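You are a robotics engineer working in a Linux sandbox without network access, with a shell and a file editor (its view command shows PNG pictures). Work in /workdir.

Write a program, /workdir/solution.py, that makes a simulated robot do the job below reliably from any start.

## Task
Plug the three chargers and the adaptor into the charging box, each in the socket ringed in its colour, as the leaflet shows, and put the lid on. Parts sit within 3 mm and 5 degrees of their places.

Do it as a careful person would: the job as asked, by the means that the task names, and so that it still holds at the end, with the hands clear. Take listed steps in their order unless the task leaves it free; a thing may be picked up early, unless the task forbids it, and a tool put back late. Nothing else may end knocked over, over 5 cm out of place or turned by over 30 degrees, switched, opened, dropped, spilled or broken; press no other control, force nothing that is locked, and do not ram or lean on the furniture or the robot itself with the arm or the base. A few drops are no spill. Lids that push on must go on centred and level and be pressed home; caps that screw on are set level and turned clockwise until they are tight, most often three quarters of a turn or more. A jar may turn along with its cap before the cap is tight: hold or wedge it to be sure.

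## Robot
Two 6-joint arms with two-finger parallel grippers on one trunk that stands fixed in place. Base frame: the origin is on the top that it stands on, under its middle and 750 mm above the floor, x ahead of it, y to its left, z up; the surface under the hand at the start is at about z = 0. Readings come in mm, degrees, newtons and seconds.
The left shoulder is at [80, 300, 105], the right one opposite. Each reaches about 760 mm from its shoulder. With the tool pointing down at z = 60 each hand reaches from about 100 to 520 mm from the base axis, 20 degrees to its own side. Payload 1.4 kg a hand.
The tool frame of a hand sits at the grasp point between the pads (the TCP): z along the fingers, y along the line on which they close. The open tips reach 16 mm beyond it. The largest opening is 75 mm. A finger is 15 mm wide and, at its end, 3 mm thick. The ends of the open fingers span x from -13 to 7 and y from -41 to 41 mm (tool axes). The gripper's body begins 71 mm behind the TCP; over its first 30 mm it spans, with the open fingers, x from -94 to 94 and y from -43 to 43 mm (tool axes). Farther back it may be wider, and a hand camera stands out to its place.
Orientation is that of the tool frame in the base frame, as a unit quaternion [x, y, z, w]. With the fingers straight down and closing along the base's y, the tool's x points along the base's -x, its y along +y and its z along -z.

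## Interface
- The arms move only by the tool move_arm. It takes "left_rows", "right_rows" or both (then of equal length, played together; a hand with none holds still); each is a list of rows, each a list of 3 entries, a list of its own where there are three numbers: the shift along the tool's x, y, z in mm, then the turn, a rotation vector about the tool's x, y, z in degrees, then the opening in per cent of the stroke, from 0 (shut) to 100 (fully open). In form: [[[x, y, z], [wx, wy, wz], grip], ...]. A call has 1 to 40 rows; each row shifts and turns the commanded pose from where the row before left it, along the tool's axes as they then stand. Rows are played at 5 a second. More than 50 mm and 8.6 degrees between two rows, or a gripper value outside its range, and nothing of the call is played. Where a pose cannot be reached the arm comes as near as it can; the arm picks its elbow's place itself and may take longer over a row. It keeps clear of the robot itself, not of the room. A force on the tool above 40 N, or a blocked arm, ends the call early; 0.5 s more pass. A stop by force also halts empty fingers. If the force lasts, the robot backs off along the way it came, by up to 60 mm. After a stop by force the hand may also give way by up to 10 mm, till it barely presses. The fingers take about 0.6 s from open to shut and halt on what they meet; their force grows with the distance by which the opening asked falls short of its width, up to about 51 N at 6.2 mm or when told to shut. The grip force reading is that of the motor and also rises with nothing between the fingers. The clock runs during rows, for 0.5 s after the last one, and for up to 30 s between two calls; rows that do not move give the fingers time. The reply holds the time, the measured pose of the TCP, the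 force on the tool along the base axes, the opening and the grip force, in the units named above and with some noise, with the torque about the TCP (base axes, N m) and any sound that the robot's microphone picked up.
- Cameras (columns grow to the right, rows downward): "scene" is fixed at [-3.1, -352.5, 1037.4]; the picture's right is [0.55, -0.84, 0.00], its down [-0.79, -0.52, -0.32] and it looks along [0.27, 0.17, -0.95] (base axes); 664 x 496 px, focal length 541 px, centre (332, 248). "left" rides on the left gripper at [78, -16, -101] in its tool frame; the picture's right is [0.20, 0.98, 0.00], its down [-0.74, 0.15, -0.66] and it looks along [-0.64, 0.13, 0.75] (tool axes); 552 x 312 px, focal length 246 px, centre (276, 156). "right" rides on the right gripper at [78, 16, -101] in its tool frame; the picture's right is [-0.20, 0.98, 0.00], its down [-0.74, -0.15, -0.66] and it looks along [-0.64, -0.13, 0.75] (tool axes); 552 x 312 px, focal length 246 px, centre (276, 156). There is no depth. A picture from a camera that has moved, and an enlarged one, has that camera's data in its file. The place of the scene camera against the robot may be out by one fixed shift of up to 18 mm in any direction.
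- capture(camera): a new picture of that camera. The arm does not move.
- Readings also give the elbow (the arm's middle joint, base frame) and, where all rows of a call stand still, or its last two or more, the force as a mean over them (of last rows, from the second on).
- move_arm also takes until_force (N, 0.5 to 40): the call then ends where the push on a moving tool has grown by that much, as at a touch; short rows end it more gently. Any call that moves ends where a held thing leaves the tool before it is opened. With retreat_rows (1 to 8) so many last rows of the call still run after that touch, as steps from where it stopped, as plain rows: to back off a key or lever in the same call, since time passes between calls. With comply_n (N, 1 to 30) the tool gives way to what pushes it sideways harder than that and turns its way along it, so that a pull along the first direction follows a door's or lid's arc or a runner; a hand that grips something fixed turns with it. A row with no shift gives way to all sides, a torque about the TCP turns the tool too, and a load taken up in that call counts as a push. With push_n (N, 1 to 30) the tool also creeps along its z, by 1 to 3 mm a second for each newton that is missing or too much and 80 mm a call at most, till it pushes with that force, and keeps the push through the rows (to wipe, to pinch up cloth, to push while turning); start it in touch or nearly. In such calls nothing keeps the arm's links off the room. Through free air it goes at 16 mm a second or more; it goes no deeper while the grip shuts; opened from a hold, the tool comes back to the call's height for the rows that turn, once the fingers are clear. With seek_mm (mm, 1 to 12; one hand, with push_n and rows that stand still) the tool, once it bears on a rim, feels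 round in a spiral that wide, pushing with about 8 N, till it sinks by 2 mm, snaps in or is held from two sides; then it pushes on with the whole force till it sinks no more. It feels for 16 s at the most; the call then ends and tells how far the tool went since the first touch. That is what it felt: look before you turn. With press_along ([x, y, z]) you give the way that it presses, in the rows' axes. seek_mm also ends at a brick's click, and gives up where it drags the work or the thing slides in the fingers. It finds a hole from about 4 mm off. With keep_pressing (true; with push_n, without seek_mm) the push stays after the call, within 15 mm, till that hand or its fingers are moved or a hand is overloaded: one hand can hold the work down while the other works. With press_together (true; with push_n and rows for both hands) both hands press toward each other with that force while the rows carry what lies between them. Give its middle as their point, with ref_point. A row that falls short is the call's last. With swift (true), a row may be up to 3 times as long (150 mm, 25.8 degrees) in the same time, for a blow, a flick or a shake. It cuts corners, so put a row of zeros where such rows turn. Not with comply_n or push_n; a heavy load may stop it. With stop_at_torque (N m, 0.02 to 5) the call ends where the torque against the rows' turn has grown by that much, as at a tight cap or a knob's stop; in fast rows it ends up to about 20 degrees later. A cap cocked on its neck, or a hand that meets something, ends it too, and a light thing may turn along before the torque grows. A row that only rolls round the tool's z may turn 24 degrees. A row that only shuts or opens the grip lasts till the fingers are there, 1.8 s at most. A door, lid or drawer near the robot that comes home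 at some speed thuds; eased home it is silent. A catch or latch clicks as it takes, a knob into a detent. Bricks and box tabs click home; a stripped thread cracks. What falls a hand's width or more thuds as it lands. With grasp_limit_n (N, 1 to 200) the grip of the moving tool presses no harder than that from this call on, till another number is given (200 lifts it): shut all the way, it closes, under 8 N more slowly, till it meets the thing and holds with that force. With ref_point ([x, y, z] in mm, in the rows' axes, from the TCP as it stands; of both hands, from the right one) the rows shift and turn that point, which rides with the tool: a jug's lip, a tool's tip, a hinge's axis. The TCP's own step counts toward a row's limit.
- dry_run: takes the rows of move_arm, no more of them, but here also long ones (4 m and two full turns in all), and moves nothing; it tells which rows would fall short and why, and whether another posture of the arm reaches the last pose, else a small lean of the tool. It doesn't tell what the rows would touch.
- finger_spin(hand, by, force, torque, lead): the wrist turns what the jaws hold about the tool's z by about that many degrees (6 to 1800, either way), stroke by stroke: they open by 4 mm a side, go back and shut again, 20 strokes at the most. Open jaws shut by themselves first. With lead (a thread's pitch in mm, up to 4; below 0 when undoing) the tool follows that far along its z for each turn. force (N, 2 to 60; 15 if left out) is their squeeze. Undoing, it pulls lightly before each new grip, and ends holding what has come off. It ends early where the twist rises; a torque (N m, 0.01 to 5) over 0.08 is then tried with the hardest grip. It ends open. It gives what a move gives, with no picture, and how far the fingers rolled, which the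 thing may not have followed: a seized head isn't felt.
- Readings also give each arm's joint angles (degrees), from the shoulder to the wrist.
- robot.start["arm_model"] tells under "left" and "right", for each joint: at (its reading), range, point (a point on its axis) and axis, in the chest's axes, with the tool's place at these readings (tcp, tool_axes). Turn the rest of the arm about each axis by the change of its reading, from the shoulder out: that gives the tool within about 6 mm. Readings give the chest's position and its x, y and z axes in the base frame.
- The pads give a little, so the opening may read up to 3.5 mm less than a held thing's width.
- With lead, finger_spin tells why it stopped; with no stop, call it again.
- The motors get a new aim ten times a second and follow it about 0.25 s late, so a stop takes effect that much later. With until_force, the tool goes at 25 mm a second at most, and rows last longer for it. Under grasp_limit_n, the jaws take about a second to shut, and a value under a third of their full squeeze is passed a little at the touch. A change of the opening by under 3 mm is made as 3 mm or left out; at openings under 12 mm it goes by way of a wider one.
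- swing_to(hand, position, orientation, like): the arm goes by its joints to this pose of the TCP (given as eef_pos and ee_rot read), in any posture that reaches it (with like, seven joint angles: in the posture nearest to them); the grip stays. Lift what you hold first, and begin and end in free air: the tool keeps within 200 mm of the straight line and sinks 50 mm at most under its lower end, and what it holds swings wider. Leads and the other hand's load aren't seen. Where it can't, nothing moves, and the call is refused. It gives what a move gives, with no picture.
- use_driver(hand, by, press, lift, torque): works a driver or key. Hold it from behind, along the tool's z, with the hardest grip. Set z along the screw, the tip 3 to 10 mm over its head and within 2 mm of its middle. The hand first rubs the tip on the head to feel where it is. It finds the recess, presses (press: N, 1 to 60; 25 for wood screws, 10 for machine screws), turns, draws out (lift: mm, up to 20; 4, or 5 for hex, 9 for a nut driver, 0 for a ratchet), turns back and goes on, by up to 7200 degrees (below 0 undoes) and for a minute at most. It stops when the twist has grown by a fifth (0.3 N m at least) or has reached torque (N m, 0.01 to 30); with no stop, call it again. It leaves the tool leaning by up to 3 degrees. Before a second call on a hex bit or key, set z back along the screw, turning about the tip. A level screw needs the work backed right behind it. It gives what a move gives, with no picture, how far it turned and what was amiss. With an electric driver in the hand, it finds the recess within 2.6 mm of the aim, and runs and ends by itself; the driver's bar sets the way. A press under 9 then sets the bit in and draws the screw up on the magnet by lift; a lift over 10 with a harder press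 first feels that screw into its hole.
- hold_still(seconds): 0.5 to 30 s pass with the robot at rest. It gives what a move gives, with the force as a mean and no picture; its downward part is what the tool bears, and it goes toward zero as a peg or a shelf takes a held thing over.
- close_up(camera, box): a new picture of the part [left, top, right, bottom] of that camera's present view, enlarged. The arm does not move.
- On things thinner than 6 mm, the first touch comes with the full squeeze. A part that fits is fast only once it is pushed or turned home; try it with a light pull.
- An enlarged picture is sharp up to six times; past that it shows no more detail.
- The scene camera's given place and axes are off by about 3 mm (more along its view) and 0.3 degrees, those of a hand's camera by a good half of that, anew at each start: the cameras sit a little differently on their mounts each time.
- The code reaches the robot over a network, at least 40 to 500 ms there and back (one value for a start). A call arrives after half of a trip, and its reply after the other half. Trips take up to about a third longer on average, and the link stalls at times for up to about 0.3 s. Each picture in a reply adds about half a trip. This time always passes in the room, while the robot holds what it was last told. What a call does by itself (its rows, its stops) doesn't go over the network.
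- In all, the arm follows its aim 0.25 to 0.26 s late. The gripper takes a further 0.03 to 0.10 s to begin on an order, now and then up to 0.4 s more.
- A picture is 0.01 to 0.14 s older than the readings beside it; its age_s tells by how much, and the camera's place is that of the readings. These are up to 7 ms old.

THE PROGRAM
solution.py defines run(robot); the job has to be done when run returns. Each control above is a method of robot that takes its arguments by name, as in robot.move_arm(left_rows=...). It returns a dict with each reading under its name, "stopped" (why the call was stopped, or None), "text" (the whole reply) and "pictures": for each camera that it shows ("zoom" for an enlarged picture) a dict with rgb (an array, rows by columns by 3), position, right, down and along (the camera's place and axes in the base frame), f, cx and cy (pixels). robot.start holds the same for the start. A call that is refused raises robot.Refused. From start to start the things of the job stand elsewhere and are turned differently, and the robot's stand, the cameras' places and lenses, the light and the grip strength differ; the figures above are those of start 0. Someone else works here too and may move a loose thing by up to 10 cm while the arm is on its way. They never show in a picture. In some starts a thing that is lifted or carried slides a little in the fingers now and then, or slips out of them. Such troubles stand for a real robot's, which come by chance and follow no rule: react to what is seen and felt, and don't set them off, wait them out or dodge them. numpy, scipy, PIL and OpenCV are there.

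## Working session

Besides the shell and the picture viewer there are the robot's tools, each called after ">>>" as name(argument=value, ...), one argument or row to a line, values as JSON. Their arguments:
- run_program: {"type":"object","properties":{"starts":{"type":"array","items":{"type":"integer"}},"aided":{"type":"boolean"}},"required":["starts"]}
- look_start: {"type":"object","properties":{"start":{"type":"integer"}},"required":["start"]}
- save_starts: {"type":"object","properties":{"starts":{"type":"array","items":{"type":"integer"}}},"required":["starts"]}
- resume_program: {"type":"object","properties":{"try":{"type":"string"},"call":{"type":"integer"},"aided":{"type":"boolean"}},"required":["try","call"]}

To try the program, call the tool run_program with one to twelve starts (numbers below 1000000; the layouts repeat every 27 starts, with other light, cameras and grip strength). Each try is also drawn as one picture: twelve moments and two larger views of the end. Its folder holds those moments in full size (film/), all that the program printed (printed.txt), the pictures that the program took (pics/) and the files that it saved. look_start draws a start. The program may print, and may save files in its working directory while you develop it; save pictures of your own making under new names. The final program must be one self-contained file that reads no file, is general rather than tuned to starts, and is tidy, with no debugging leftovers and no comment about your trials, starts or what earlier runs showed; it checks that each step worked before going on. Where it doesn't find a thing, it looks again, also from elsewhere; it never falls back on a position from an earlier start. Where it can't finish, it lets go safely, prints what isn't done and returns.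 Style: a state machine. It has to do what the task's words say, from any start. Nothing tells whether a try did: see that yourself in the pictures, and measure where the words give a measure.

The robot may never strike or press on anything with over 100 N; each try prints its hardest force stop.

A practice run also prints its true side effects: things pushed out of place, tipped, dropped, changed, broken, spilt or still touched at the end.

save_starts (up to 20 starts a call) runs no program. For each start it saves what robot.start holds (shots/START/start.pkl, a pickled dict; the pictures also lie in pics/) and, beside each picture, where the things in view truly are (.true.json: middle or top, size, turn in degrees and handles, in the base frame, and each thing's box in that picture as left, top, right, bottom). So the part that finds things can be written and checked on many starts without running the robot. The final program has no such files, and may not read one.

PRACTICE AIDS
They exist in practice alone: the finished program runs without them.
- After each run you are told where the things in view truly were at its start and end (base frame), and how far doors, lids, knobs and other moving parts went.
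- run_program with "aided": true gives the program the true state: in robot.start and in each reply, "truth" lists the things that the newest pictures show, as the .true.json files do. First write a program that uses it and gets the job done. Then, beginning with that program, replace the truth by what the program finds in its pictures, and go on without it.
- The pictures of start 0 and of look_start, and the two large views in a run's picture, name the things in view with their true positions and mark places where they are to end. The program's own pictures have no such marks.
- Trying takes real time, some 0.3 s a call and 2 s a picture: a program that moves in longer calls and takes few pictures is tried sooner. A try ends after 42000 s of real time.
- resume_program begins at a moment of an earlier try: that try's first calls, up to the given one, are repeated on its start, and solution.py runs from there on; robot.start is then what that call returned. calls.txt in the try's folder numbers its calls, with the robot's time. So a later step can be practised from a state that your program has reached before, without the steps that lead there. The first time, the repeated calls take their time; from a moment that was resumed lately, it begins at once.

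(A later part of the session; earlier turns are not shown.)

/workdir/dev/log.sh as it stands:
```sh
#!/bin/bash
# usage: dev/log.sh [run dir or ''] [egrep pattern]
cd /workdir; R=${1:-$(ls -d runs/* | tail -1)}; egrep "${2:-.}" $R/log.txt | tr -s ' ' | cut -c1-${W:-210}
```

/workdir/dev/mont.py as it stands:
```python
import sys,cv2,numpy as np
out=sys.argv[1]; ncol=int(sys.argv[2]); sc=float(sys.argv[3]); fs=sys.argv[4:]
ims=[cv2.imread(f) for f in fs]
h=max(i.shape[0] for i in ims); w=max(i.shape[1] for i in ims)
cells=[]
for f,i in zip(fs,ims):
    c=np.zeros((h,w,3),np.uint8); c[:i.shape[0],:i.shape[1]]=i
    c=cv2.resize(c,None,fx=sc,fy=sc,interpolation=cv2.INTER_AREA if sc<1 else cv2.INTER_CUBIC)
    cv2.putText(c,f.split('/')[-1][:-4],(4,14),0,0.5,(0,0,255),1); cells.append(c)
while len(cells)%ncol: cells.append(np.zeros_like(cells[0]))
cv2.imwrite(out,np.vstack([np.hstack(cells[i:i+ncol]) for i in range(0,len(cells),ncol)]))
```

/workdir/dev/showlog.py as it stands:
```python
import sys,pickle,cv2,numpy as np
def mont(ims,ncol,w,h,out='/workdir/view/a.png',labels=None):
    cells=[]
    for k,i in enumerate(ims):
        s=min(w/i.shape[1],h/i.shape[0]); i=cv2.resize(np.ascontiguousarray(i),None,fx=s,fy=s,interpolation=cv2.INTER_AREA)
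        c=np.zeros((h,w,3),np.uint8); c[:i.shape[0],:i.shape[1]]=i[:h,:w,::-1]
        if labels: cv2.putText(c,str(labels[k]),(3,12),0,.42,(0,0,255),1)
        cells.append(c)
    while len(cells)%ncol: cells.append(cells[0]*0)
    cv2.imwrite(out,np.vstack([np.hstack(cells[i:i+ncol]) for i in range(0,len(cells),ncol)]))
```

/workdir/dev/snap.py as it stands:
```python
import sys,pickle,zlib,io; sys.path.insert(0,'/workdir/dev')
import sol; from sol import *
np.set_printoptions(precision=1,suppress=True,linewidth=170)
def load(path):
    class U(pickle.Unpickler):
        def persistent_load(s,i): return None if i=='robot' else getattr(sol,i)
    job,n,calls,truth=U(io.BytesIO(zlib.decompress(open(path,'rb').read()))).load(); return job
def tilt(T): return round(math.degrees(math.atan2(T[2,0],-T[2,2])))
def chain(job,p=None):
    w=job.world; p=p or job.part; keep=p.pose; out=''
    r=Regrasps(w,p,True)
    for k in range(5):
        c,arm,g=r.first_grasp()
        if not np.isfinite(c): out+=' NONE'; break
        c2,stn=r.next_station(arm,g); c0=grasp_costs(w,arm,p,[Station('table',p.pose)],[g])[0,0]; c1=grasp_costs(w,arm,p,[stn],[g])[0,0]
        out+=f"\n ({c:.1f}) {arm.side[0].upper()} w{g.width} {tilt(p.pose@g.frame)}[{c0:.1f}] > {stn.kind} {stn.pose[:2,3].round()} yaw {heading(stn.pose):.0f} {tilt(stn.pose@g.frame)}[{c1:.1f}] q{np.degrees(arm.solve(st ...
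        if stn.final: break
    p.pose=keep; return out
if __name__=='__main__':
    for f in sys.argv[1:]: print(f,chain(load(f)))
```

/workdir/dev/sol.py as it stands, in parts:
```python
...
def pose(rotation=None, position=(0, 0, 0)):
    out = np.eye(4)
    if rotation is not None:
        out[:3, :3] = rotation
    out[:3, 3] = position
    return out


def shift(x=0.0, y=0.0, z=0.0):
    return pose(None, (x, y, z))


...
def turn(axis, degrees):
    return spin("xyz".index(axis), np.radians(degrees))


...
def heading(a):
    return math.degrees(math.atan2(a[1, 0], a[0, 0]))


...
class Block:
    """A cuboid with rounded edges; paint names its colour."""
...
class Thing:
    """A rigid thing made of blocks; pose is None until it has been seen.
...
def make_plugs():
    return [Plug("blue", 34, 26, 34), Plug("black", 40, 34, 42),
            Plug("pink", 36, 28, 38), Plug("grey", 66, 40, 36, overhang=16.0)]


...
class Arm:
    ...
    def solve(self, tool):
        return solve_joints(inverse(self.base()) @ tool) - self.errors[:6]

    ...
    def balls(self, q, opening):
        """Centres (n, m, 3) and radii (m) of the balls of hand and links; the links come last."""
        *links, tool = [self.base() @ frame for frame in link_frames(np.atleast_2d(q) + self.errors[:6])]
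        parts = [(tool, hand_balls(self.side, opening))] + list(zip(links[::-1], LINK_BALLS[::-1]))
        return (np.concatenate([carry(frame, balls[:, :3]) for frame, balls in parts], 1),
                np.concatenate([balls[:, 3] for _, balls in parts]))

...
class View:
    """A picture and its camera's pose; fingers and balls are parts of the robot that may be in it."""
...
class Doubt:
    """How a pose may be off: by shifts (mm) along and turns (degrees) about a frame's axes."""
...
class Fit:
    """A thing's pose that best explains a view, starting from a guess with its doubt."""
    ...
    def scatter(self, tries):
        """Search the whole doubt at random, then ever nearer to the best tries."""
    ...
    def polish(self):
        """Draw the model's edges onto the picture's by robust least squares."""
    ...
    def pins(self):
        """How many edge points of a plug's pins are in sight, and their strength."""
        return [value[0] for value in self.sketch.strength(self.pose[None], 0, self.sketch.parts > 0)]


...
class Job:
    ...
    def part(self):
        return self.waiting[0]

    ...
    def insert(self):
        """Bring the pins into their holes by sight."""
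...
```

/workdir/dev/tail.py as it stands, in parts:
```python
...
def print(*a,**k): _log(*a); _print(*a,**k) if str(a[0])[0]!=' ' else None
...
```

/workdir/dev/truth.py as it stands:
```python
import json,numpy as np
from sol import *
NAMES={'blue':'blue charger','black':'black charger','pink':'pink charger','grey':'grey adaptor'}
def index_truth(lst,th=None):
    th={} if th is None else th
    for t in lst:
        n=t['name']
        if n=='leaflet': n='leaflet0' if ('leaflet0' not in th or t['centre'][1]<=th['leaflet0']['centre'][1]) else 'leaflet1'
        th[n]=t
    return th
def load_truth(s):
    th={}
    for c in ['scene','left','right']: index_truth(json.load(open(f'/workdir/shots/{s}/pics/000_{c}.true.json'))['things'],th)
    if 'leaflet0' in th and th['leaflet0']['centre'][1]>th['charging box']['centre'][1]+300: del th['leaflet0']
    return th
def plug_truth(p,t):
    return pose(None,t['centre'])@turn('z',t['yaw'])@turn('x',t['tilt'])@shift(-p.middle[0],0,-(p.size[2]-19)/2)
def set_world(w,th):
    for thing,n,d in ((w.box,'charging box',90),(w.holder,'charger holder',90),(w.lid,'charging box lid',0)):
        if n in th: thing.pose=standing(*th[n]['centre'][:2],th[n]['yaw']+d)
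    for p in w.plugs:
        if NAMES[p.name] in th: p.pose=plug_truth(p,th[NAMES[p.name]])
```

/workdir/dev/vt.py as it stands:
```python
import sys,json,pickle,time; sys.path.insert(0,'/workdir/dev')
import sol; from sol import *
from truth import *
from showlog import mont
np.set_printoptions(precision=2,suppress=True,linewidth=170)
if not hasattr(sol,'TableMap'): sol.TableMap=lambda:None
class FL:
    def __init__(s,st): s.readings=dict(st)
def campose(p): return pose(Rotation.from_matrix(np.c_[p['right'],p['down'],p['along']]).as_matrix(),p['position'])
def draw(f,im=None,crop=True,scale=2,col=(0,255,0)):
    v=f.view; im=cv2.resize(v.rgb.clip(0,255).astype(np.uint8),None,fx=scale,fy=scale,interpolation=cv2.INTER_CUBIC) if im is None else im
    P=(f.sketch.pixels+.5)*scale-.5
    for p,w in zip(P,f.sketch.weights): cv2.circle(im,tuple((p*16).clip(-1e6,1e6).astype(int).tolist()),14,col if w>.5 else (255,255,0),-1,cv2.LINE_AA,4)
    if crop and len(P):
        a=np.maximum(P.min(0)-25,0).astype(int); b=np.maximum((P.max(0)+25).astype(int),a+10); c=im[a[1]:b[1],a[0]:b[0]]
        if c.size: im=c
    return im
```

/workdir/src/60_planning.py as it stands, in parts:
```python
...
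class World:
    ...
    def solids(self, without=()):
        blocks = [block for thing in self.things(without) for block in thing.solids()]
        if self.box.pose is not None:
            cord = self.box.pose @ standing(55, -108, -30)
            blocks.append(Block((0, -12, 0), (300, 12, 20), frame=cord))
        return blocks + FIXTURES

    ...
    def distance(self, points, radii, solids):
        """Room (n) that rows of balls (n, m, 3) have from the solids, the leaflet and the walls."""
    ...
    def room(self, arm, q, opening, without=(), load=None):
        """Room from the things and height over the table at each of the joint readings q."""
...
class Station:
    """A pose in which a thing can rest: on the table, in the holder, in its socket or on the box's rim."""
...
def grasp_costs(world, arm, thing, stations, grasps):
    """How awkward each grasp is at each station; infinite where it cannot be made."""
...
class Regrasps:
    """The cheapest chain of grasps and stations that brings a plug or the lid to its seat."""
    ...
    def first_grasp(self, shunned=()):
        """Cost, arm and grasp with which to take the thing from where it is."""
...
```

>>> resume_program(
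  try="020_start1",
  call=252,
  aided=true,
)

```text
start 1: the program ran to its end; ended at 1147 s after 345 calls; force stops 0; side effects: cb grey is still touched; picture: runs/021_start1/film.png
truly, at the start (base frame, mm): blue charger middle [458.0, -254.0, 35.0], turned -174.0 degrees; black charger middle [141.0, 32.0, 17.0], turned 17.0 degrees; pink charger middle [149.0, -67.0, 14.0], turned 107.0 degrees; grey adaptor middle [381.0, 46.0, 20.0], turned -68.0 degrees; charging box lid middle [338.0, 211.0, 18.0], turned 178.0 degrees; battery cover middle [350.0, 350.0, 8.0], turned -105.0 degrees; charger holder middle [343.0, -267.0, 14.0], turned -84.0 degrees; camera body middle [337.0, 434.0, 18.0], turned -78.0 degrees; charging box cord middle [543.0, -248.0, 21.0]; camera battery middle [230.0, 360.0, 14.0], turned -15.0 degrees; charging box plug middle [687.0, -320.0, 160.0], turned -90.0 degrees; charging box middle [270.0, -20.0, 41.0], turned -90.0 degrees; leaflet middle [598.0, 35.0, 133.0], turned -89.0 degrees; leaflet middle [559.0, 590.0, 133.0], turned -90.0 degrees
truly, at the end (base frame, mm): blue charger middle [270.0, 68.0, 42.0], turned 90.0 degrees; black charger middle [270.0, 16.0, 46.0], turned 90.0 degrees; pink charger middle [270.0, -36.0, 44.0], turned -90.0 degrees; grey adaptor middle [269.0, -105.0, 84.0], turned 90.0 degrees; charging box lid middle [338.0, 211.0, 18.0], turned 178.0 degrees; charging box middle [270.0, -20.0, 41.0], turned -90.0 degrees; steel thumb nut middle [225.0, 450.0, 8.0], turned 90.0 degrees; camera battery middle [230.0, 360.0, 14.0], turned -15.0 degrees; charger holder middle [344.0, -270.0, 14.0], turned -84.0 degrees; camera body middle [337.0, 434.0, 18.0], turned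 -78.0 degrees; battery cover middle [350.0, 350.0, 8.0], turned -105.0 degrees; charging box cord middle [543.0, -248.0, 21.0]; wrist cuff middle [235.0, 740.0, 44.0], turned -82.0 degrees; leaflet middle [598.0, 35.0, 133.0], turned -89.0 degrees; leaflet middle [559.0, 590.0, 133.0], turned -90.0 degrees; camera bracket middle [356.0, 788.0, 9.0], turned -96.0 degrees
setback insert the box part is not where it was; setback insert the box part is not where it was; setback insert the box part is not where it was; setback insert the box part is not where it was; setback insert the box part is not where it was; setback insert the box part is not where it was; setback take the right arm was stopped on its way: stopped in row 5 (right hand): the held thing left the tool; the commanded pose is now the measured one; setback withdraw the grey part has slipped out; setback insert the box part is not where it was; setback insert the box part is not where it was; setback insert the box part is not where it was; Giving up: the box part is not where it was.
n [self.box.pose @ standing(0, SOCKETS[thing.name], yaw, STRIP_TOP) for yaw in yaws]
            ~~~~~~~~~~~~~~^~~~~~~~~~~~~~~~~~~~~~~~~~~~~~~~~~~~~~~~~~~~~~~~~~
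ValueError: matmul: Input operand 0 does not have enough dimensions (has 0, gufunc core with signature (n?,k),(k,m?)->(n?,m?) requires 1)
```

```bash
cd /workdir && W=190 dev/log.sh runs/021_start1 | egrep -v 'settle|choose|survey' | head -70
```

```text
[252] == next_part t=500 real=0
[252] == inspect t=500 real=3
[255] identify grey m0.71 sh0.99 st0.89 li0.93 ha0.19 pin48/0.86 moved [ 0.1 0.4 -1.7] [ 0.4 0.3 -0.3] err [ 0.6 0.1 -1. ]
[255] == take grey right w66 tilt -8 q[ 48. 47. -31. 64. -3. 26.] t=508 real=13
[258] fit grey m0.60 sh0.48 st0.85 li0.97 ha0.03 pin3/0.00 moved [-0.1 2. 0.3] [0. 0. 0.3] err [ 0.5 2. -0.7]
[262] move {'until_force': 14} [2.9 2.5 0. ] [0. 0. 0.2] []
[263] fit grey m0.28 sh0.10 st0.83 li0.72 ha0.04 pin0/0.00 moved [0.5 0.2 0.5] [ 0. -0. -0.] err [ 1. 2.2 -0.2]
[267] held grey m0.65 sh0.57 st0.86 li0.97 ha0.00 pin0/0.00 moved [0.2 0.2 1.2] [-0.4 0.3 -0.2] err [0.2 1.8 0. ] true [380.0, 46.0, 51.0] 89
[267] == bring t=531 real=26
[267] == set_down table [ 383. -352. 20.] tilt -8 q[ -8. 10. 25. 49. 7. -67.] t=531 real=28
[269] held grey m0.53 sh0.72 st0.76 li0.80 ha0.00 pin0/0.00 moved [ 0.1 0.2 -1.7] [ 2.2 -1.4 0.2] err [-0.1 -0.4 -0.1] true [368.0, -352.0, 56.0] 94
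[269] held grey m0.53 sh0.72 st0.76 li0.78 ha0.00 pin0/0.00 moved [ 0. 0.1 -1.4] [ 3.8 -2.5 0.1] err [-0.1 -0.4 -0.2] true [368.0, -352.0, 56.0] 94
[274] move {'until_force': 8} [-0.1 -0.4 -0.3] [0.1 0.3 0. ] []
[277] == inspect t=553 real=47
[280] fit holder m0.37 sh0.45 st0.72 li0.66 moved [-9.8 -1.3 -0.6] [-0.1 0.1 0.1] err [-5.5 -1.3 -0.1]
[281] identify grey m0.63 sh1.00 st0.84 li0.87 ha0.19 pin48/0.80 moved [-0.3 0. 0.1] [ 0.1 0.3 -0.5] err [ 0.1 -0.2 -0.3]
[281] == take grey right w66 tilt -49 q[-31. 10. 33. 46. 48. -91.] t=558 real=53
[284] fit grey m0.56 sh0.62 st0.86 li0.77 ha0.04 pin0/0.00 moved [-0.7 -2.5 -0.4] [-0.4 -0.1 0. ] err [-0.6 -2.7 -0.8]
[289] move {'until_force': 14} [0. 0.2 0.4] [-0.1 0.4 0.1] []
[290] fit grey m0.38 sh0.55 st0.79 li0.73 ha0.25 pin0/0.00 moved [0.7 0.8 0.4] [-0.3 -0. -0.3] err [ 0. -1.8 -0.4]
[295] held grey m0.59 sh0.62 st0.87 li0.75 ha0.00 pin0/0.00 moved [-0.2 0. 0.6] [-0.2 -0. -0.1] err [-1. -0.9 -0.1] true [362.0, -350.0, 47.0] 90
[295] == bring t=582 real=68
[295] == set_down holder [ 428. -256. 27.] tilt 43 q[ 31. 35. 3. 69. -39. -59.] t=582 real=69
[297] fit holder m0.59 sh0.82 st0.77 li0.83 moved [-1.8 -1.2 0.5] [ 0.3 0.1 -0.2] err [-7.3 -2.5 0.4]
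[299] held grey m0.73 sh0.62 st0.92 li0.99 ha0.00 pin0/0.00 moved [0.1 0.1 0.2] [ 0.2 -0.2 -0. ] err [-0.5 -0.7 0.1] true [412.0, -257.0, 69.0] 1
[300] fit holder m0.50 sh0.34 st0.88 li0.81 moved [-0.2 -0.4 1.6] [0.3 0.2 0.1] err [-7.5 -2.9 2. ]
[303] move {'until_force': 8} [0.1 0.2 2.1] [ 0.7 0.8 -0.6] []
[306] == inspect t=603 real=91
[309] fit holder m0.51 sh0.57 st0.84 li0.69 moved [11.2 -1.9 -1. ] [ 0.2 -0.2 -1.1] err [ 2.7 -1.8 1. ]
[310] identify grey m0.70 sh0.72 st0.93 li0.84 ha0.04 pin0/0.00 moved [-0. -0.1 -0.4] [-0.4 -0. -0.1] err [-1.3 -1.7 -1.4]
[310] == take grey right w66 tilt 2 q[ 15. 19. 8. 62. -3. -82.] t=613 real=101
[313] fit grey m0.57 sh0.72 st0.88 li0.68 ha0.06 pin0/0.00 moved [1.4 1.6 0. ] [ 0.1 -0.2 0.4] err [ 0.1 -0. -1.3]
[316] move {'until_force': 14} [-0.4 0.6 1.3] [-0.2 0. 0.1] []
[317] fit grey m0.51 sh0.52 st0.88 li0.68 ha0.04 pin0/0.00 moved [ 0.2 -0.6 -0.2] [-0.1 0. 0.1] err [ 0.2 -0.6 -1.5]
[321] held grey m0.51 sh0.72 st0.84 li0.57 ha0.00 pin0/0.00 moved [ 0. -0.5 0.1] [ 0.3 -0.3 -0.1] err [-0.2 -0.4 0.3] true [410.0, -264.0, 60.0] 1
[321] held grey m0.52 sh0.72 st0.85 li0.57 ha0.00 pin0/0.00 moved [ 0. -0.5 0.2] [ 0.4 -0.2 -0.1] err [-0.2 -0.4 0.4] true [410.0, -264.0, 60.0] 1
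[321] == bring t=635 real=115
[321] == set_down holder [ 363. -269. 28.] tilt 2 q[-4. 5. 25. 59. 1. 81.] t=635 real=116
[323] fit holder m0.49 sh0.64 st0.74 li0.76 moved [-6.3 -1.3 1.1] [ 0.1 0.3 -0. ] err [-3.6 -2. 2.1]
[325] held grey m0.63 sh0.72 st0.86 li0.80 ha0.00 pin0/0.00 moved [ 0.1 -0.2 -0.1] [-0.4 0.2 -0.1] err [ 0.1 -0.6 -0.9] true [342.0, -268.0, 77.0] 1
[326] fit holder m0.51 sh0.69 st0.71 li0.88 moved [-1.6 1.5 -3.1] [0.6 0.2 0. ] err [-5.2 -0.5 -1. ]
[331] move {'until_force': 8} [ 0.1 -0.6 3.6] [-0.9 1.3 0.4] []
[334] == inspect t=661 real=141
[337] fit holder m0.50 sh0.46 st0.75 li0.94 moved [10.7 1.3 -1.9] [0.1 0. 0.1] err [ 5.5 0.7 -2.8]
[338] identify grey m0.71 sh0.74 st0.87 li0.98 ha0.02 pin0/0.00 moved [-0.4 -0.3 2.2] [-0.6 -0.2 -0.1] err [-1.5 -0.1 -1. ]
[338] == take grey right w40 tilt -21 q[ 7. -8. 37. 37. -1. 1.] t=668 real=148
[341] fit grey m0.71 sh0.71 st0.90 li0.94 ha0.03 pin0/0.00 moved [2. 0.4 0.4] [-0.3 -0.1 -0.1] err [ 0.4 0.4 -0.6]
[344] move {'until_force': 14} [-0.1 -0.2 1.5] [0.1 0.3 0.4] []
[345] fit grey m0.72 sh0.69 st0.90 li0.96 ha0.02 pin0/0.00 moved [ 0.1 -0.4 -0.6] [-0. -0. -0.2] err [ 0.5 0. -1.2]
[349] held grey m0.67 sh0.71 st0.84 li0.94 ha0.00 pin0/0.00 moved [0.6 0.3 1.5] [ 0. -0.7 -0. ] err [ 0.2 -0.5 -0.6] true [338.0, -270.0, 64.0] 1
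[349] == bring t=686 real=159
[349] == insert socket [271. -87. 34.] tilt -21 q[ 42. -3. 30. 46. 16. -46.] t=686 real=160
[351] held grey m0.45 sh0.71 st0.79 li0.54 ha0.00 pin0/0.00 moved [ 0. 0.2 -0. ] [ 0.2 -0.1 0.2] err [ 1. 1.6 -1.1] true [271.0, -106.0, 120.0] 1
[351] held grey m0.45 sh0.71 st0.79 li0.54 ha0.00 pin0/0.00 moved [ 0. 0.2 -0. ] [ 0.3 -0.1 0.3] err [ 1. 1.6 -1.1] true [271.0, -106.0, 120.0] 1
[351] fit box m0.36 sh0.15 st0.86 li0.80 moved [-0.2 1. 0.5] [0.3 0.3 0.1] err [ 0.1 1.5 -0.1]
[355] held grey m0.40 sh0.71 st0.74 li0.51 ha0.00 pin0/0.00 moved [ 0. 0.1 -0.1] [-0. -0.1 -0. ] err [ 1.2 0.7 -1. ] true [270.0, -103.0, 83.0] 1
[355] held grey m0.40 sh0.71 st0.74 li0.51 ha0.00 pin0/0.00 moved [ 0. 0.1 -0.1] [-0. -0.1 -0. ] err [ 1.2 0.7 -1. ] true [270.0, -103.0, 83.0] 1
[355] fit box m0.18 sh0.09 st0.71 li0.55 moved [ 0.1 -0.9 -0.2] [-0. 0.2 -0. ] err [ 0.3 0.6 -0.3]
[355] !! SETBACK the box part is not where it was
[355] == withdraw t=698 real=173
[360] held grey m0.47 sh0.71 st0.82 li0.52 ha0.00 pin0/0.00 moved [ 0.1 -0.2 0.1] [-0.1 0.1 -0.1] err [ 0.6 1.7 -0.1] true [272.0, -103.0, 107.0] 1
[360] held grey m0.47 sh0.71 st0.82 li0.52 ha0.00 pin0/0.00 moved [ 0.1 -0.2 0.1] [-0.1 0.1 -0.1] err [ 0.6 1.7 -0. ] true [272.0, -103.0, 107.0] 1
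[364] fit box m0.59 sh0.67 st0.78 li0.91 moved [2. 0.7 2.2] [ 0.2 -0.3 0.2] err [-0. 0.7 2.2]
[364] == bring t=712 real=193
[364] == insert socket [271. -87. 34.] tilt -21 q[ 42. -3. 30. 46. 16. -45.] t=712 real=193
[366] held grey m0.45 sh0.71 st0.78 li0.55 ha0.00 pin0/0.00 moved [-0.1 0.1 -0.1] [ 0.2 -0. 0.1] err [ 0.8 1.9 -1. ] true [272.0, -107.0, 120.0] 1
[366] held grey m0.45 sh0.71 st0.78 li0.55 ha0.00 pin0/0.00 moved [-0.1 0.1 -0.1] [ 0.2 -0. 0.1] err [ 0.8 1.9 -1. ] true [272.0, -107.0, 120.0] 1
[366] fit box m0.37 sh0.15 st0.86 li0.83 moved [-0.8 0.9 -0.2] [0.2 0.3 0.3] err [-0.4 1.5 -0.2]
[370] held grey m0.41 sh0.71 st0.75 li0.52 ha0.00 pin0/0.00 moved [ 0. 0. -0.2] [-0.1 -0.1 -0. ] err [ 1.3 1.3 -0.7] true [269.0, -105.0, 82.0] 1
[370] held grey m0.41 sh0.71 st0.75 li0.52 ha0.00 pin0/0.00 moved [ 0. 0. -0.2] [-0.1 -0.1 -0. ] err [ 1.3 1.3 -0.7] true [269.0, -105.0, 82.0] 1
```

```bash
cd /workdir && R=runs/021_start1; python3 dev/mont.py view/m.png 3 0.55 $R/f280_fit_holder.jpg $R/f297_fit_holder.jpg $R/f309_fit_holder.jpg $R/f351_fit_box.jpg $R/f355_fit_box.jpg $R/f355_held_grey.jpg; W=190 dev/log.sh runs/021_start1 | egrep -v 'settle|choose|survey' | awk -F'[][]' '$2>=455' | head -50 | egrep -v 'held grey m0.4|fit box'
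```

```text
[455] fit holder m0.47 sh0.60 st0.72 li0.77 moved [-0.4 -0.2 0.4] [-0. 0.1 0.2] err [ 6. -0.6 -3.8]
[457] held grey m0.66 sh0.72 st0.88 li0.83 ha0.00 pin0/0.00 moved [ 0.1 -1.4 -1.1] [-2.4 0. 0.2] err [ 0. -0.6 -0.4] true [350.0, -271.0, 67.0] 2
[458] fit holder m0.56 sh0.60 st0.75 li0.94 moved [ 0.8 -0.1 0.4] [-0. -0.2 0. ] err [ 6.8 -0.7 -3.5]
[461] move {'until_force': 8} [-0.2 0.4 -0.1] [-0.6 -0.1 0. ] ["stopped in row 13 (right hand): the force on the tool changed by as much as was asked; the commanded pose now lies on the row'
[464] == inspect t=907 real=376
[467] fit holder m0.50 sh0.43 st0.77 li0.90 moved [-1.5 1.3 0.2] [-0. -0. 0.2] err [ 5.2 0.6 -3.2]
[468] identify grey m0.71 sh0.71 st0.88 li0.99 ha0.02 pin0/0.00 moved [-0.8 -0.3 2.4] [-0.2 -0. -0.2] err [-2.4 -0.3 -0.6]
[468] == take grey right w66 tilt -2 q[ 14. 5. 25. 58. 2. -82.] t=914 real=382
[471] fit grey m0.61 sh0.72 st0.89 li0.71 ha0.02 pin0/0.00 moved [ 2.2 1.1 -0.8] [-0. -0.2 0.2] err [-0.3 0.8 -1.4]
[475] move {'until_force': 14} [ 0.1 -0.5 0.8] [-0.1 0.6 0.3] []
[476] fit grey m0.55 sh0.55 st0.89 li0.73 ha0.03 pin0/0.00 moved [-0.2 -0.1 -0.5] [-0. -0.1 -0.2] err [-0.5 0.6 -1.9]
[480] == bring t=934 real=393
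[480] == set_down holder [ 365. -268. 24.] tilt -2 q[-1. 6. 26. 56. -3. 83.] t=934 real=394
[482] fit holder m0.48 sh0.60 st0.73 li0.79 moved [ 0.4 -1. 0.3] [-0. 0.2 -0.1] err [ 5.7 -0.4 -2.9]
[484] held grey m0.71 sh0.72 st0.89 li0.91 ha0.00 pin0/0.00 moved [-0. -0. -0.] [ 0.5 0.4 -0.1] err [-0.5 0. -0.6] true [351.0, -269.0, 70.0] 2
[485] fit holder m0.56 sh0.61 st0.75 li0.94 moved [0.4 0.1 0.1] [ 0. -0.3 0. ] err [ 6.1 -0.3 -2.8]
[490] move {'until_force': 8} [0.6 0.1 3.6] [-0.9 1.5 -0.3] []
[493] == inspect t=960 real=416
[496] fit holder m0.50 sh0.42 st0.78 li0.89 moved [-1.4 1.3 -0. ] [0. 0. 0.] err [ 4.6 0.9 -2.9]
[497] identify grey m0.71 sh0.71 st0.87 li0.99 ha0.02 pin0/0.00 moved [-0.7 -0.7 2.1] [-0.5 0.2 1. ] err [-2.2 -0.4 -0.8]
[497] == take grey right w66 tilt -2 q[ 14. 5. 25. 57. 2. -82.] t=966 real=423
[500] fit grey m0.62 sh0.72 st0.90 li0.72 ha0.02 pin0/0.00 moved [ 2.1 0.6 -0.5] [-0. -0.2 -0. ] err [-0.2 0.2 -1.3]
[501] move {'until_force': 14} [-0.8 0.3 0.6] [-0.1 -0.1 0.2] []
[502] fit grey m0.55 sh0.53 st0.89 li0.71 ha0.02 pin0/0.00 moved [-0. 0.2 -0.3] [-0. 0. -0.1] err [-0.2 0.3 -1.6]
[506] == bring t=983 real=433
[506] == set_down holder [ 365. -268. 24.] tilt -2 q[-1. 6. 25. 57. -3. 83.] t=983 real=433
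[508] fit holder m0.48 sh0.59 st0.72 li0.81 moved [ 0.9 -1.9 -0.4] [-0. 0.1 -0.2] err [ 5.5 -1. -3.2]
[510] held grey m0.71 sh0.72 st0.89 li0.91 ha0.00 pin0/0.00 moved [ 0. -0.1 0. ] [ 0.2 0.3 -0.1] err [-0.7 0.5 -1. ] true [349.0, -271.0, 69.0] 2
[511] fit holder m0.57 sh0.58 st0.75 li0.99 moved [0.5 0.9 0.2] [ 0.1 -0.1 0.3] err [ 6. -0.1 -3. ]
[515] move {'until_force': 8} [ 1. -0.3 0.7] [-0.2 0. -0.4] ["stopped in row 13 (right hand): the force on the tool changed by as much as was asked; the commanded pose now lies on the row's 
[518] == inspect t=1007 real=455
[521] fit holder m0.48 sh0.42 st0.76 li0.89 moved [-0.8 0.7 0. ] [-0. 0. -0.1] err [ 5.2 0.6 -3. ]
[522] identify grey m0.71 sh0.71 st0.88 li0.99 ha0.02 pin0/0.00 moved [-0.7 -0.6 2.7] [-0.5 0. 0.1] err [-1.7 -0.3 -0.8]
[522] == take grey right w66 tilt -1 q[-2. 5. 25. 57. -2. 83.] t=1014 real=462
[525] fit grey m0.65 sh0.72 st0.91 li0.76 ha0.01 pin0/0.00 moved [ 1.7 -1.3 -0.6] [-0.2 -0. -0.9] err [ 0.1 -1.8 -1.4]
[528] move {'until_force': 14} [-0.5 0.3 0. ] [ 0.1 0.3 -0.2] []
[529] fit grey m0.62 sh0.61 st0.90 li0.80 ha0.01 pin0/0.00 moved [-0.2 0.6 -0.7] [-0. 0.1 0.3] err [-0. -1.1 -2.1]
[532] move {} [ 2.3 -0.1 0.6] [0.1 0. 0.2] ['stopped in row 5 (right hand): the held thing left the tool; the commanded pose is now the measured one']
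[532] !! SETBACK the right arm was stopped on its way: stopped in row 5 (right hand): the held thing left the tool; the commanded pose is now the measured one
[532] == withdraw t=1033 real=473
[536] !! SETBACK the grey part has slipped out
[536] == withdraw t=1040 real=476
[545] identify grey m0.57 sh0.74 st0.87 li0.65 ha0.01 pin0/0.00 moved [ 0.9 -1.6 -4.8] [-0.4 0.3 -0.4] err [ 2.2 -1.5 -4.2]
[545] == inspect t=1052 real=485
[548] fit holder m0.52 sh0.73 st0.73 li0.80 moved [-0.6 0.5 -1.4] [ 0.1 -0.1 0.1] err [ 4.6 1.1 -4.4]
[549] identify grey m0.69 sh0.72 st0.92 li0.86 ha0.03 pin0/0.00 moved [-0. 0.1 3.2] [ 0. 0.3 -0.7] err [-2.2 -0. -1.4]
```

View /workdir/view/m.png

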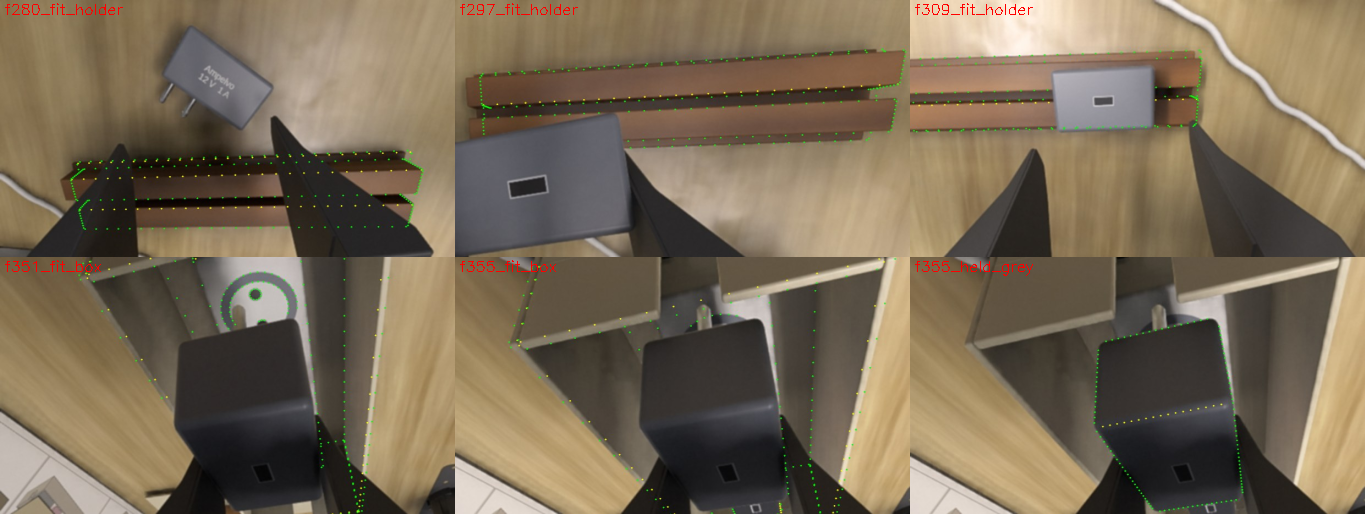

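```bash
cd /workdir && cat > /tmp/a.py <<'E'
import sys; sys.path.insert(0,'/workdir/dev')
from vt import *
F=pickle.load(open('/workdir/runs/021_start1/fits.pkl','rb'))+pickle.load(open('/workdir/runs/020_start1/fits.pkl','rb'))
F=[f for f in F if f['name']=='holder' and f['call']>30 and f['call'] in (280,297,309,323,326,337,34,91,94,106,202,214,455,548)]
V=[View(f['pic'],f['cam'],f['wood'],f['fingers'],f['balls']) for f in F]
def mk(L=140,yi=4.5,yo=24.5,top=27,PL=130,PW=30,PH=4):
    rails=[Block((-L,a,PH),(L,b,top),.5,'brown') for a,b in((-yo,-yi),(yi,yo))]
    return Thing('holder',rails+[Block((-PL,-PW,0),(PL,PW,PH),.5)],3.5)
def test(t,show=False):
    out=[];ims=[]
    for f,v in zip(F,V):
        oth=[Block(-h,h,r,None,fr) for h,r,fr in f['others']]
        fit=Fit(v,t,f['pose'],Doubt(f['pose'],(4,1.5,1.5),(.4,.4,.5)),oth).scatter(600).polish(); out.append(fit.merit); ims.append(draw(fit,crop=False))
    if show: mont([ims[i] for i in (0,1,2,3)],2,690,390)
    return np.mean(out).round(3)
print(len(F),F[0]['truth'])
base=dict(L=140,yi=4.5,yo=24.5,top=27,PL=130,PW=30,PH=4)
for k,vals in dict(L=(135,138,140,142),PL=(120,125,130,135,140),PW=(27,28.5,30,32),yi=(3.5,4,4.5,5),yo=(23.5,24,24.5,25),top=(25,26,27,28),PH=(3,4,6)).items():
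    r=[test(mk(**{**base,k:v})) for v in vals]; base[k]=vals[int(np.argmax(r))]; print(k,vals,r,flush=True)
test(mk(**base),True)
E
python3 /tmp/a.py; python3 dev/snap.py runs/021_start1/snap_468_choose.bin runs/021_start1/snap_464_choose.bin runs/021_start1/snap_310_choose.bin
```

```text
12 {'name': 'charger holder', 'centre': [343.0, -266.0, 14.0], 'size': [60.0, 280.0, 27.0], 'yaw': -83.0, 'tilt': 0, 'foot_top_z': [0.0, 27.0]}
L (135, 138, 140, 142) [np.float64(0.517), np.float64(0.526), np.float64(0.562), np.float64(0.553)]
PL (120, 125, 130, 135, 140) [np.float64(0.56), np.float64(0.562), np.float64(0.562), np.float64(0.564), np.float64(0.576)]
PW (27, 28.5, 30, 32) [np.float64(0.469), np.float64(0.498), np.float64(0.576), np.float64(0.468)]
yi (3.5, 4, 4.5, 5) [np.float64(0.55), np.float64(0.569), np.float64(0.576), np.float64(0.554)]
yo (23.5, 24, 24.5, 25) [np.float64(0.579), np.float64(0.581), np.float64(0.576), np.float64(0.536)]
top (25, 26, 27, 28) [np.float64(0.579), np.float64(0.583), np.float64(0.581), np.float64(0.574)]
PH (3, 4, 6) [np.float64(0.581), np.float64(0.583), np.float64(0.579)]
runs/021_start1/snap_468_choose.bin 
 (7.1) R w66 -2[1.4] > holder [ 365. -268.] yaw 6 -1[1.5] q[-2.  6. 25. 57. -2. 83.]
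 (4.1) R w40 -21[1.6] > socket [271. -87.] yaw 90 -22[2.5] q[ 42.  -4.  30.  46.  16. -45.]
runs/021_start1/snap_464_choose.bin 
 (4.1) R w40 -21[1.6] > socket [271. -87.] yaw 90 -22[2.5] q[ 42.  -4.  30.  46.  16. -45.]
runs/021_start1/snap_310_choose.bin 
 (7.3) R w66 2[1.6] > holder [ 363. -269.] yaw 6 2[1.5] q[-4.  5. 24. 59.  1. 81.]
 (4.1) R w40 -22[1.6] > socket [271. -87.] yaw 90 -22[2.5] q[ 42.  -4.  30.  45.  16. -45.]
```

View /workdir/view/a.png

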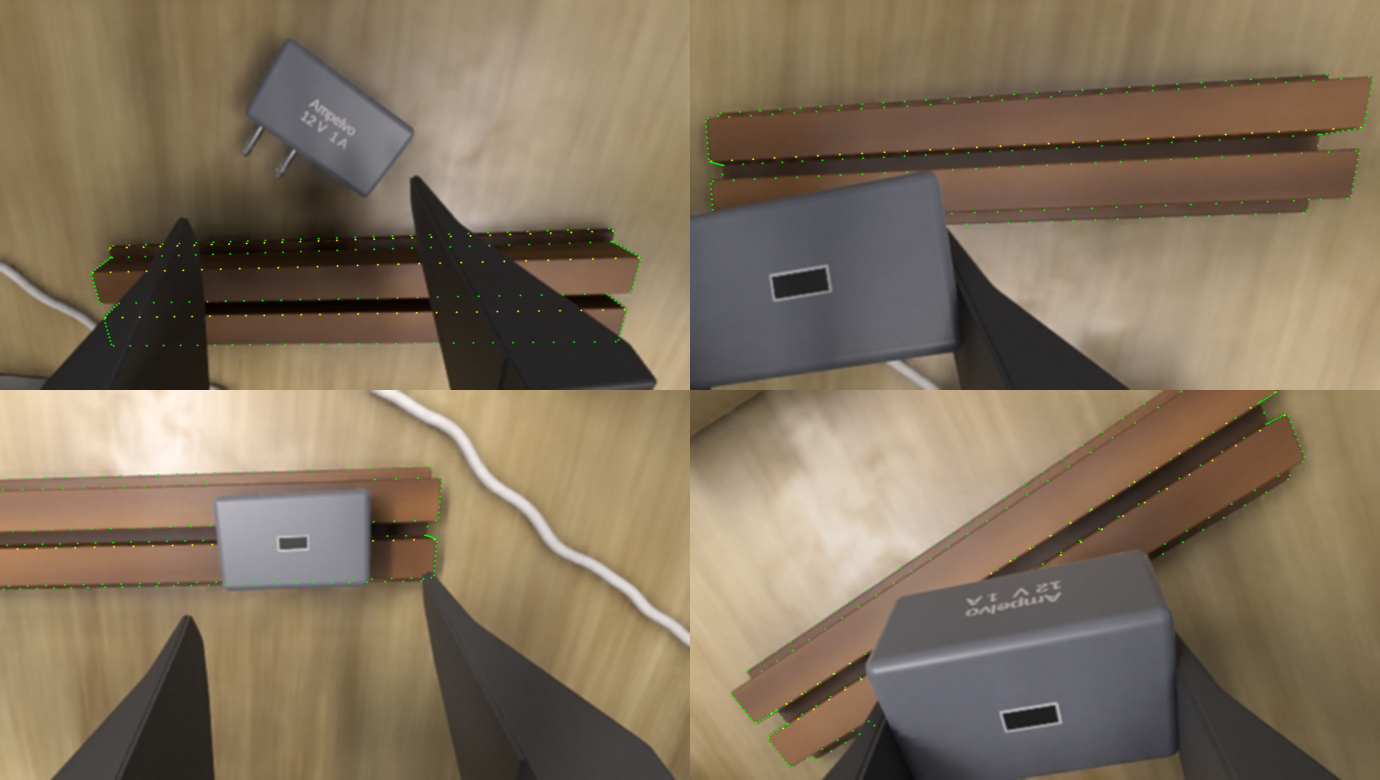

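```bash
cd /workdir && cat > /tmp/a.py <<'E'
import sys; sys.path.insert(0,'/workdir/dev')
from snap import *
j=load('runs/021_start1/snap_464_choose.bin'); r=Regrasps(j.world,j.part,False); c,arm,g=r.first_grasp()
for n in (464,468):
    j=load(f'runs/021_start1/snap_{n}_choose.bin'); arm=j.arms['right']; T=j.part.pose@g.frame; q=arm.solve(T)
    print(np.degrees(q),j.world.room(arm,q,49,[j.part]),grasp_costs(j.world,arm,j.part,[Station('table',j.part.pose)],[g]),j.shunned_grasps.__len__())
    P,R=arm.balls(q,49); print(min((round(float((b.distance(P[0,:-6])-R[:-6]).min()),1),b.frame[:3,3].round().tolist()) for b in j.world.solids([j.part])))
    print(np.degrees(arm.solve(shift(z=35)@T)), j.part.pose[:3,3], heading(j.part.pose))
E
python3 /tmp/a.py
```

```text
[ 5.6 -4.6 34.7 36.1  0.4  1. ] (array([12.8]), array([35.9])) [[1.6]] 0
(12.8, [350.0, -256.0, 12.0])
[ 5.5 -6.3 28.1 44.5  0.4  1. ] [ 367.  -269.4   23.4] 5.794811156303646
[  6.1  14.5  13.3  82.2  -0.4 180.6] (array([15.7]), array([39.6])) [[inf]] 0
(15.7, [348.0, -255.0, 12.0])
[  6.1  13.1   7.   90.   -0.5 180.5] [ 333.6 -272.    27.1] -173.82721956593022
```

```bash
cd /workdir && R=runs/021_start1; python3 dev/mont.py view/m.png 3 0.5 $R/f321_held_grey.jpg $R/f471_fit_grey.jpg $R/f525_fit_grey.jpg $R/f341_fit_grey.jpg $R/f349_held_grey.jpg $R/f351_held_grey.jpg; W=150 dev/log.sh runs/021_start1 '== (take|set_down|insert)' | sed -n 5,30p
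```

```text
[310] == take grey right w66 tilt 2 q[ 15. 19. 8. 62. -3. -82.] t=613 real=101
[321] == set_down holder [ 363. -269. 28.] tilt 2 q[-4. 5. 25. 59. 1. 81.] t=635 real=116
[338] == take grey right w40 tilt -21 q[ 7. -8. 37. 37. -1. 1.] t=668 real=148
[349] == insert socket [271. -87. 34.] tilt -21 q[ 42. -3. 30. 46. 16. -46.] t=686 real=160
[364] == insert socket [271. -87. 34.] tilt -21 q[ 42. -3. 30. 46. 16. -45.] t=712 real=193
[379] == insert socket [271. -87. 34.] tilt -21 q[ 42. -3. 30. 46. 16. -45.] t=741 real=226
[381] == insert socket [270. -87. 34.] tilt -13 q[ 46. 2. 23. 53. 9. -43.] t=751 real=234
[392] == insert socket [271. -87. 34.] tilt -12 q[ 46. 2. 23. 53. 8. -42.] t=768 real=257
[403] == insert socket [271. -87. 34.] tilt -4 q[ 49. 7. 16. 60. 3. -40.] t=791 real=279
[414] == insert socket [271. -87. 34.] tilt -6 q[ 48. 6. 17. 59. 4. -41.] t=813 real=301
[425] == set_down holder [ 366. -268. 24.] tilt 8 q[ 6. 22. 2. 71. 0. 1.] t=836 real=323
[442] == take grey right w66 tilt -2 q[ 13. 6. 24. 58. 2. -81.] t=864 real=344
[453] == set_down holder [ 367. -269. 23.] tilt -2 q[-2. 6. 25. 57. -3. 83.] t=883 real=356
[468] == take grey right w66 tilt -2 q[ 14. 5. 25. 58. 2. -82.] t=914 real=382
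[480] == set_down holder [ 365. -268. 24.] tilt -2 q[-1. 6. 26. 56. -3. 83.] t=934 real=394
[497] == take grey right w66 tilt -2 q[ 14. 5. 25. 57. 2. -82.] t=966 real=423
[506] == set_down holder [ 365. -268. 24.] tilt -2 q[-1. 6. 25. 57. -3. 83.] t=983 real=433
[522] == take grey right w66 tilt -1 q[-2. 5. 25. 57. -2. 83.] t=1014 real=462
[549] == take grey right w40 tilt -22 q[ 6. -6. 37. 34. 0. 1.] t=1060 real=491
[559] == insert socket [271. -87. 34.] tilt -22 q[ 42. -2. 31. 44. 17. -46.] t=1077 real=502
[575] == insert socket [271. -87. 34.] tilt -22 q[ 41. -2. 31. 44. 17. -46.] t=1103 real=534
[591] == insert socket [271. -87. 34.] tilt -19 q[ 43. -1. 29. 46. 14. -44.] t=1132 real=566
```

View /workdir/view/m.png

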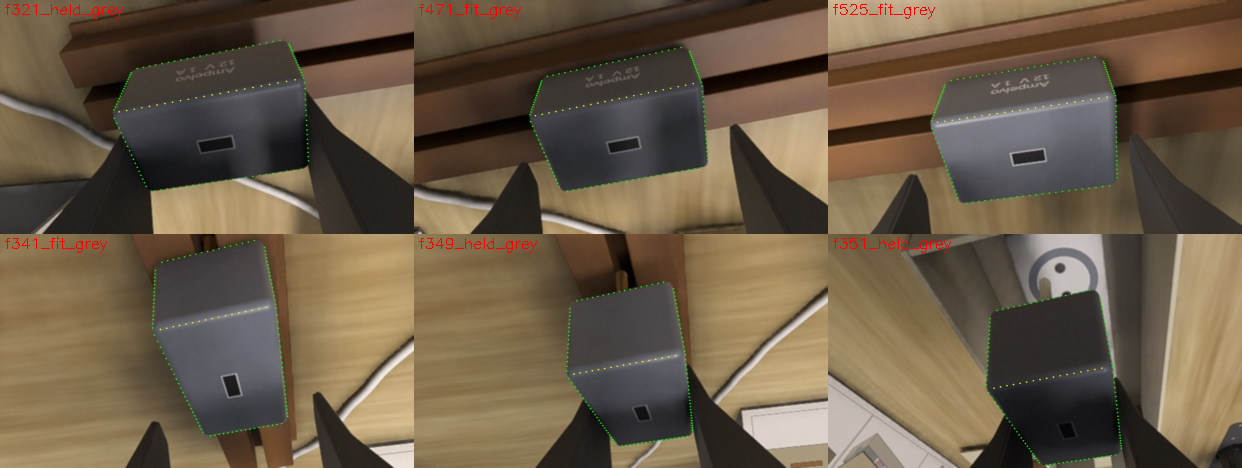

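```bash
cd /workdir && cat > /tmp/a.py <<'E'
import sys; sys.path.insert(0,'/workdir/dev')
from vt import *
F=pickle.load(open('/workdir/runs/021_start1/fits.pkl','rb')); p=make_plugs()[3]; H=shift(-32)@turn('z',180); done=set(); ims=[];lab=[]
for f in F:
    if f['name']=='grey' and f['held'] and f['call'] not in done and f['call']>340:
        done.add(f['call']); v=View(f['pic'],f['cam'],f['wood'],f['fingers'],f['balls']); out=[]
        for P in (f['pose'],f['pose']@H):
            d=Doubt(np.eye(4),1,1); d.parts=f['doubt']
            fit=Fit(v,p,P,d,[],True).polish(); out.append((round(fit.merit,2),*np.round(fit.pins(),2).tolist()))
            if fit.pins()[0]>4 and f['call'] in(349,351,355,379,559,561,565,575): ims.append(draw(fit)); lab.append(f['call'])
        if out[0][1]+out[1][1]>0: print(f['call'],[[float(x) for x in o] for o in out])
mont(ims,4,340,380,labels=lab)
E
python3 /tmp/a.py | head -40
```

```text
349 [[0.67, 0.0, 0.0], [0.68, 17.0, 0.54]]
351 [[0.45, 0.0, 0.0], [0.45, 17.0, 0.62]]
355 [[0.4, 0.0, 0.0], [0.42, 17.0, 0.72]]
360 [[0.47, 0.0, 0.0], [0.47, 17.0, 0.54]]
366 [[0.45, 0.0, 0.0], [0.46, 17.0, 0.66]]
370 [[0.41, 0.0, 0.0], [0.42, 17.0, 0.7]]
375 [[0.44, 0.0, 0.0], [0.43, 17.0, 0.54]]
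381 [[0.23, 0.0, 0.0], [0.2, 15.0, 0.2]]
383 [[0.45, 0.0, 0.0], [0.41, 10.0, 0.23]]
388 [[0.43, 0.0, 0.0], [0.4, 10.0, 0.29]]
394 [[0.21, 0.0, 0.0], [0.19, 9.0, 0.02]]
399 [[0.37, 0.0, 0.0], [0.36, 2.0, 0.0]]
405 [[0.48, 0.0, 0.0], [0.48, 2.0, 0.0]]
410 [[0.48, 0.0, 0.0], [0.48, 4.0, 0.0]]
416 [[0.14, 0.0, 0.0], [0.15, 6.0, 0.33]]
559 [[0.66, 0.0, 0.0], [0.65, 17.0, 0.35]]
561 [[0.45, 0.0, 0.0], [0.38, 17.0, 0.16]]
566 [[0.43, 0.0, 0.0], [0.35, 17.0, 0.0]]
571 [[0.44, 0.0, 0.0], [0.37, 17.0, 0.07]]
577 [[0.41, 0.0, 0.0], [0.36, 15.0, 0.21]]
582 [[0.37, 0.0, 0.0], [0.31, 15.0, 0.0]]
587 [[0.39, 0.0, 0.0], [0.33, 15.0, 0.08]]
593 [[0.43, 0.0, 0.0], [0.4, 15.0, 0.32]]
597 [[0.37, 0.0, 0.0], [0.3, 15.0, 0.0]]
```

View /workdir/view/a.png

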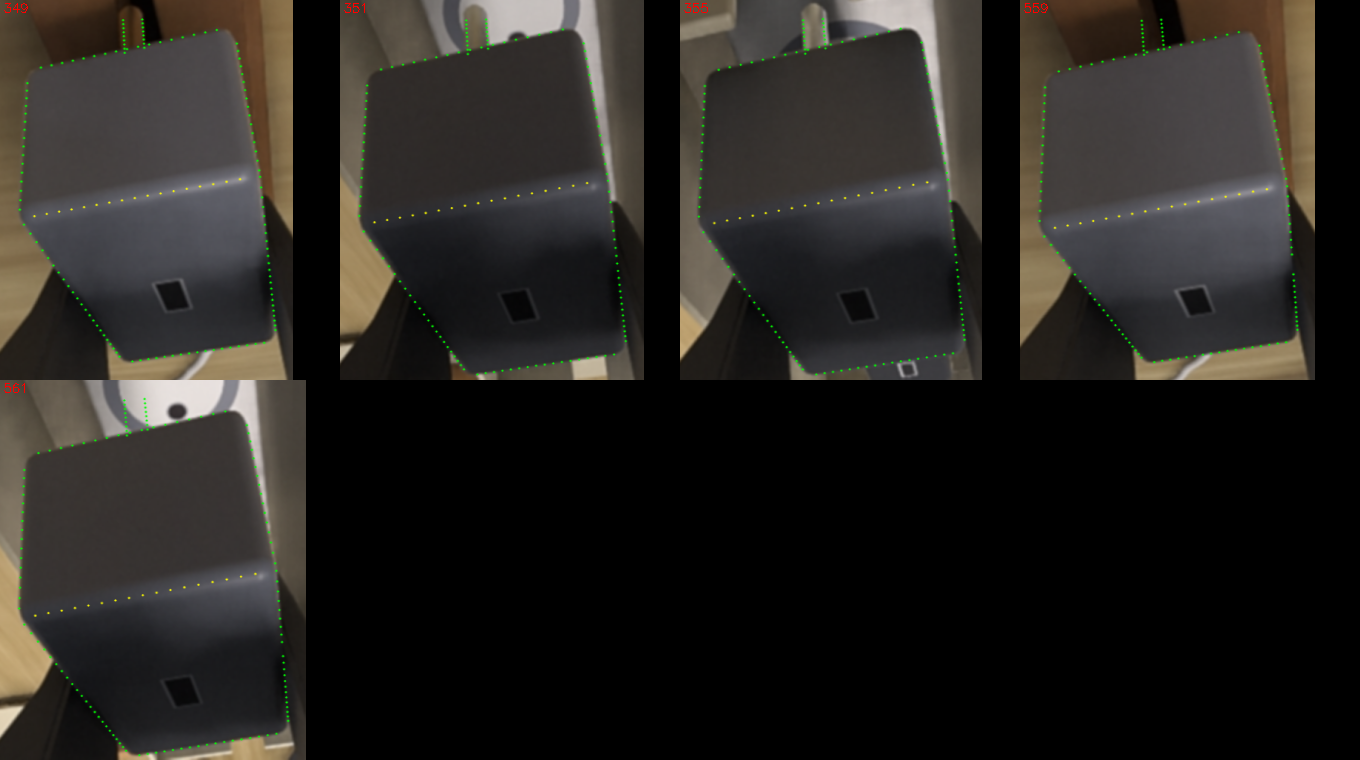

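```bash
cd /workdir && W=420 dev/log.sh runs/021_start1 'stopped in row 13' | head -1; grep -n -i "left the tool\|now lies" -r runs/021_start1/calls.txt | head -3; sed -n 1,5p runs/021_start1/calls.txt | cut -c1-200
```

```text
[461] move {'until_force': 8} [-0.2 0.4 -0.1] [-0.6 -0.1 0. ] ["stopped in row 13 (right hand): the force on the tool changed by as much as was asked; the commanded pose now lies on the row's line, as far along as the tool got"]
1 0.2 s capture
2 4.0 s move_arm
3 6.7 s move_arm
4 7.0 s capture
5 8.7 s close_up
```

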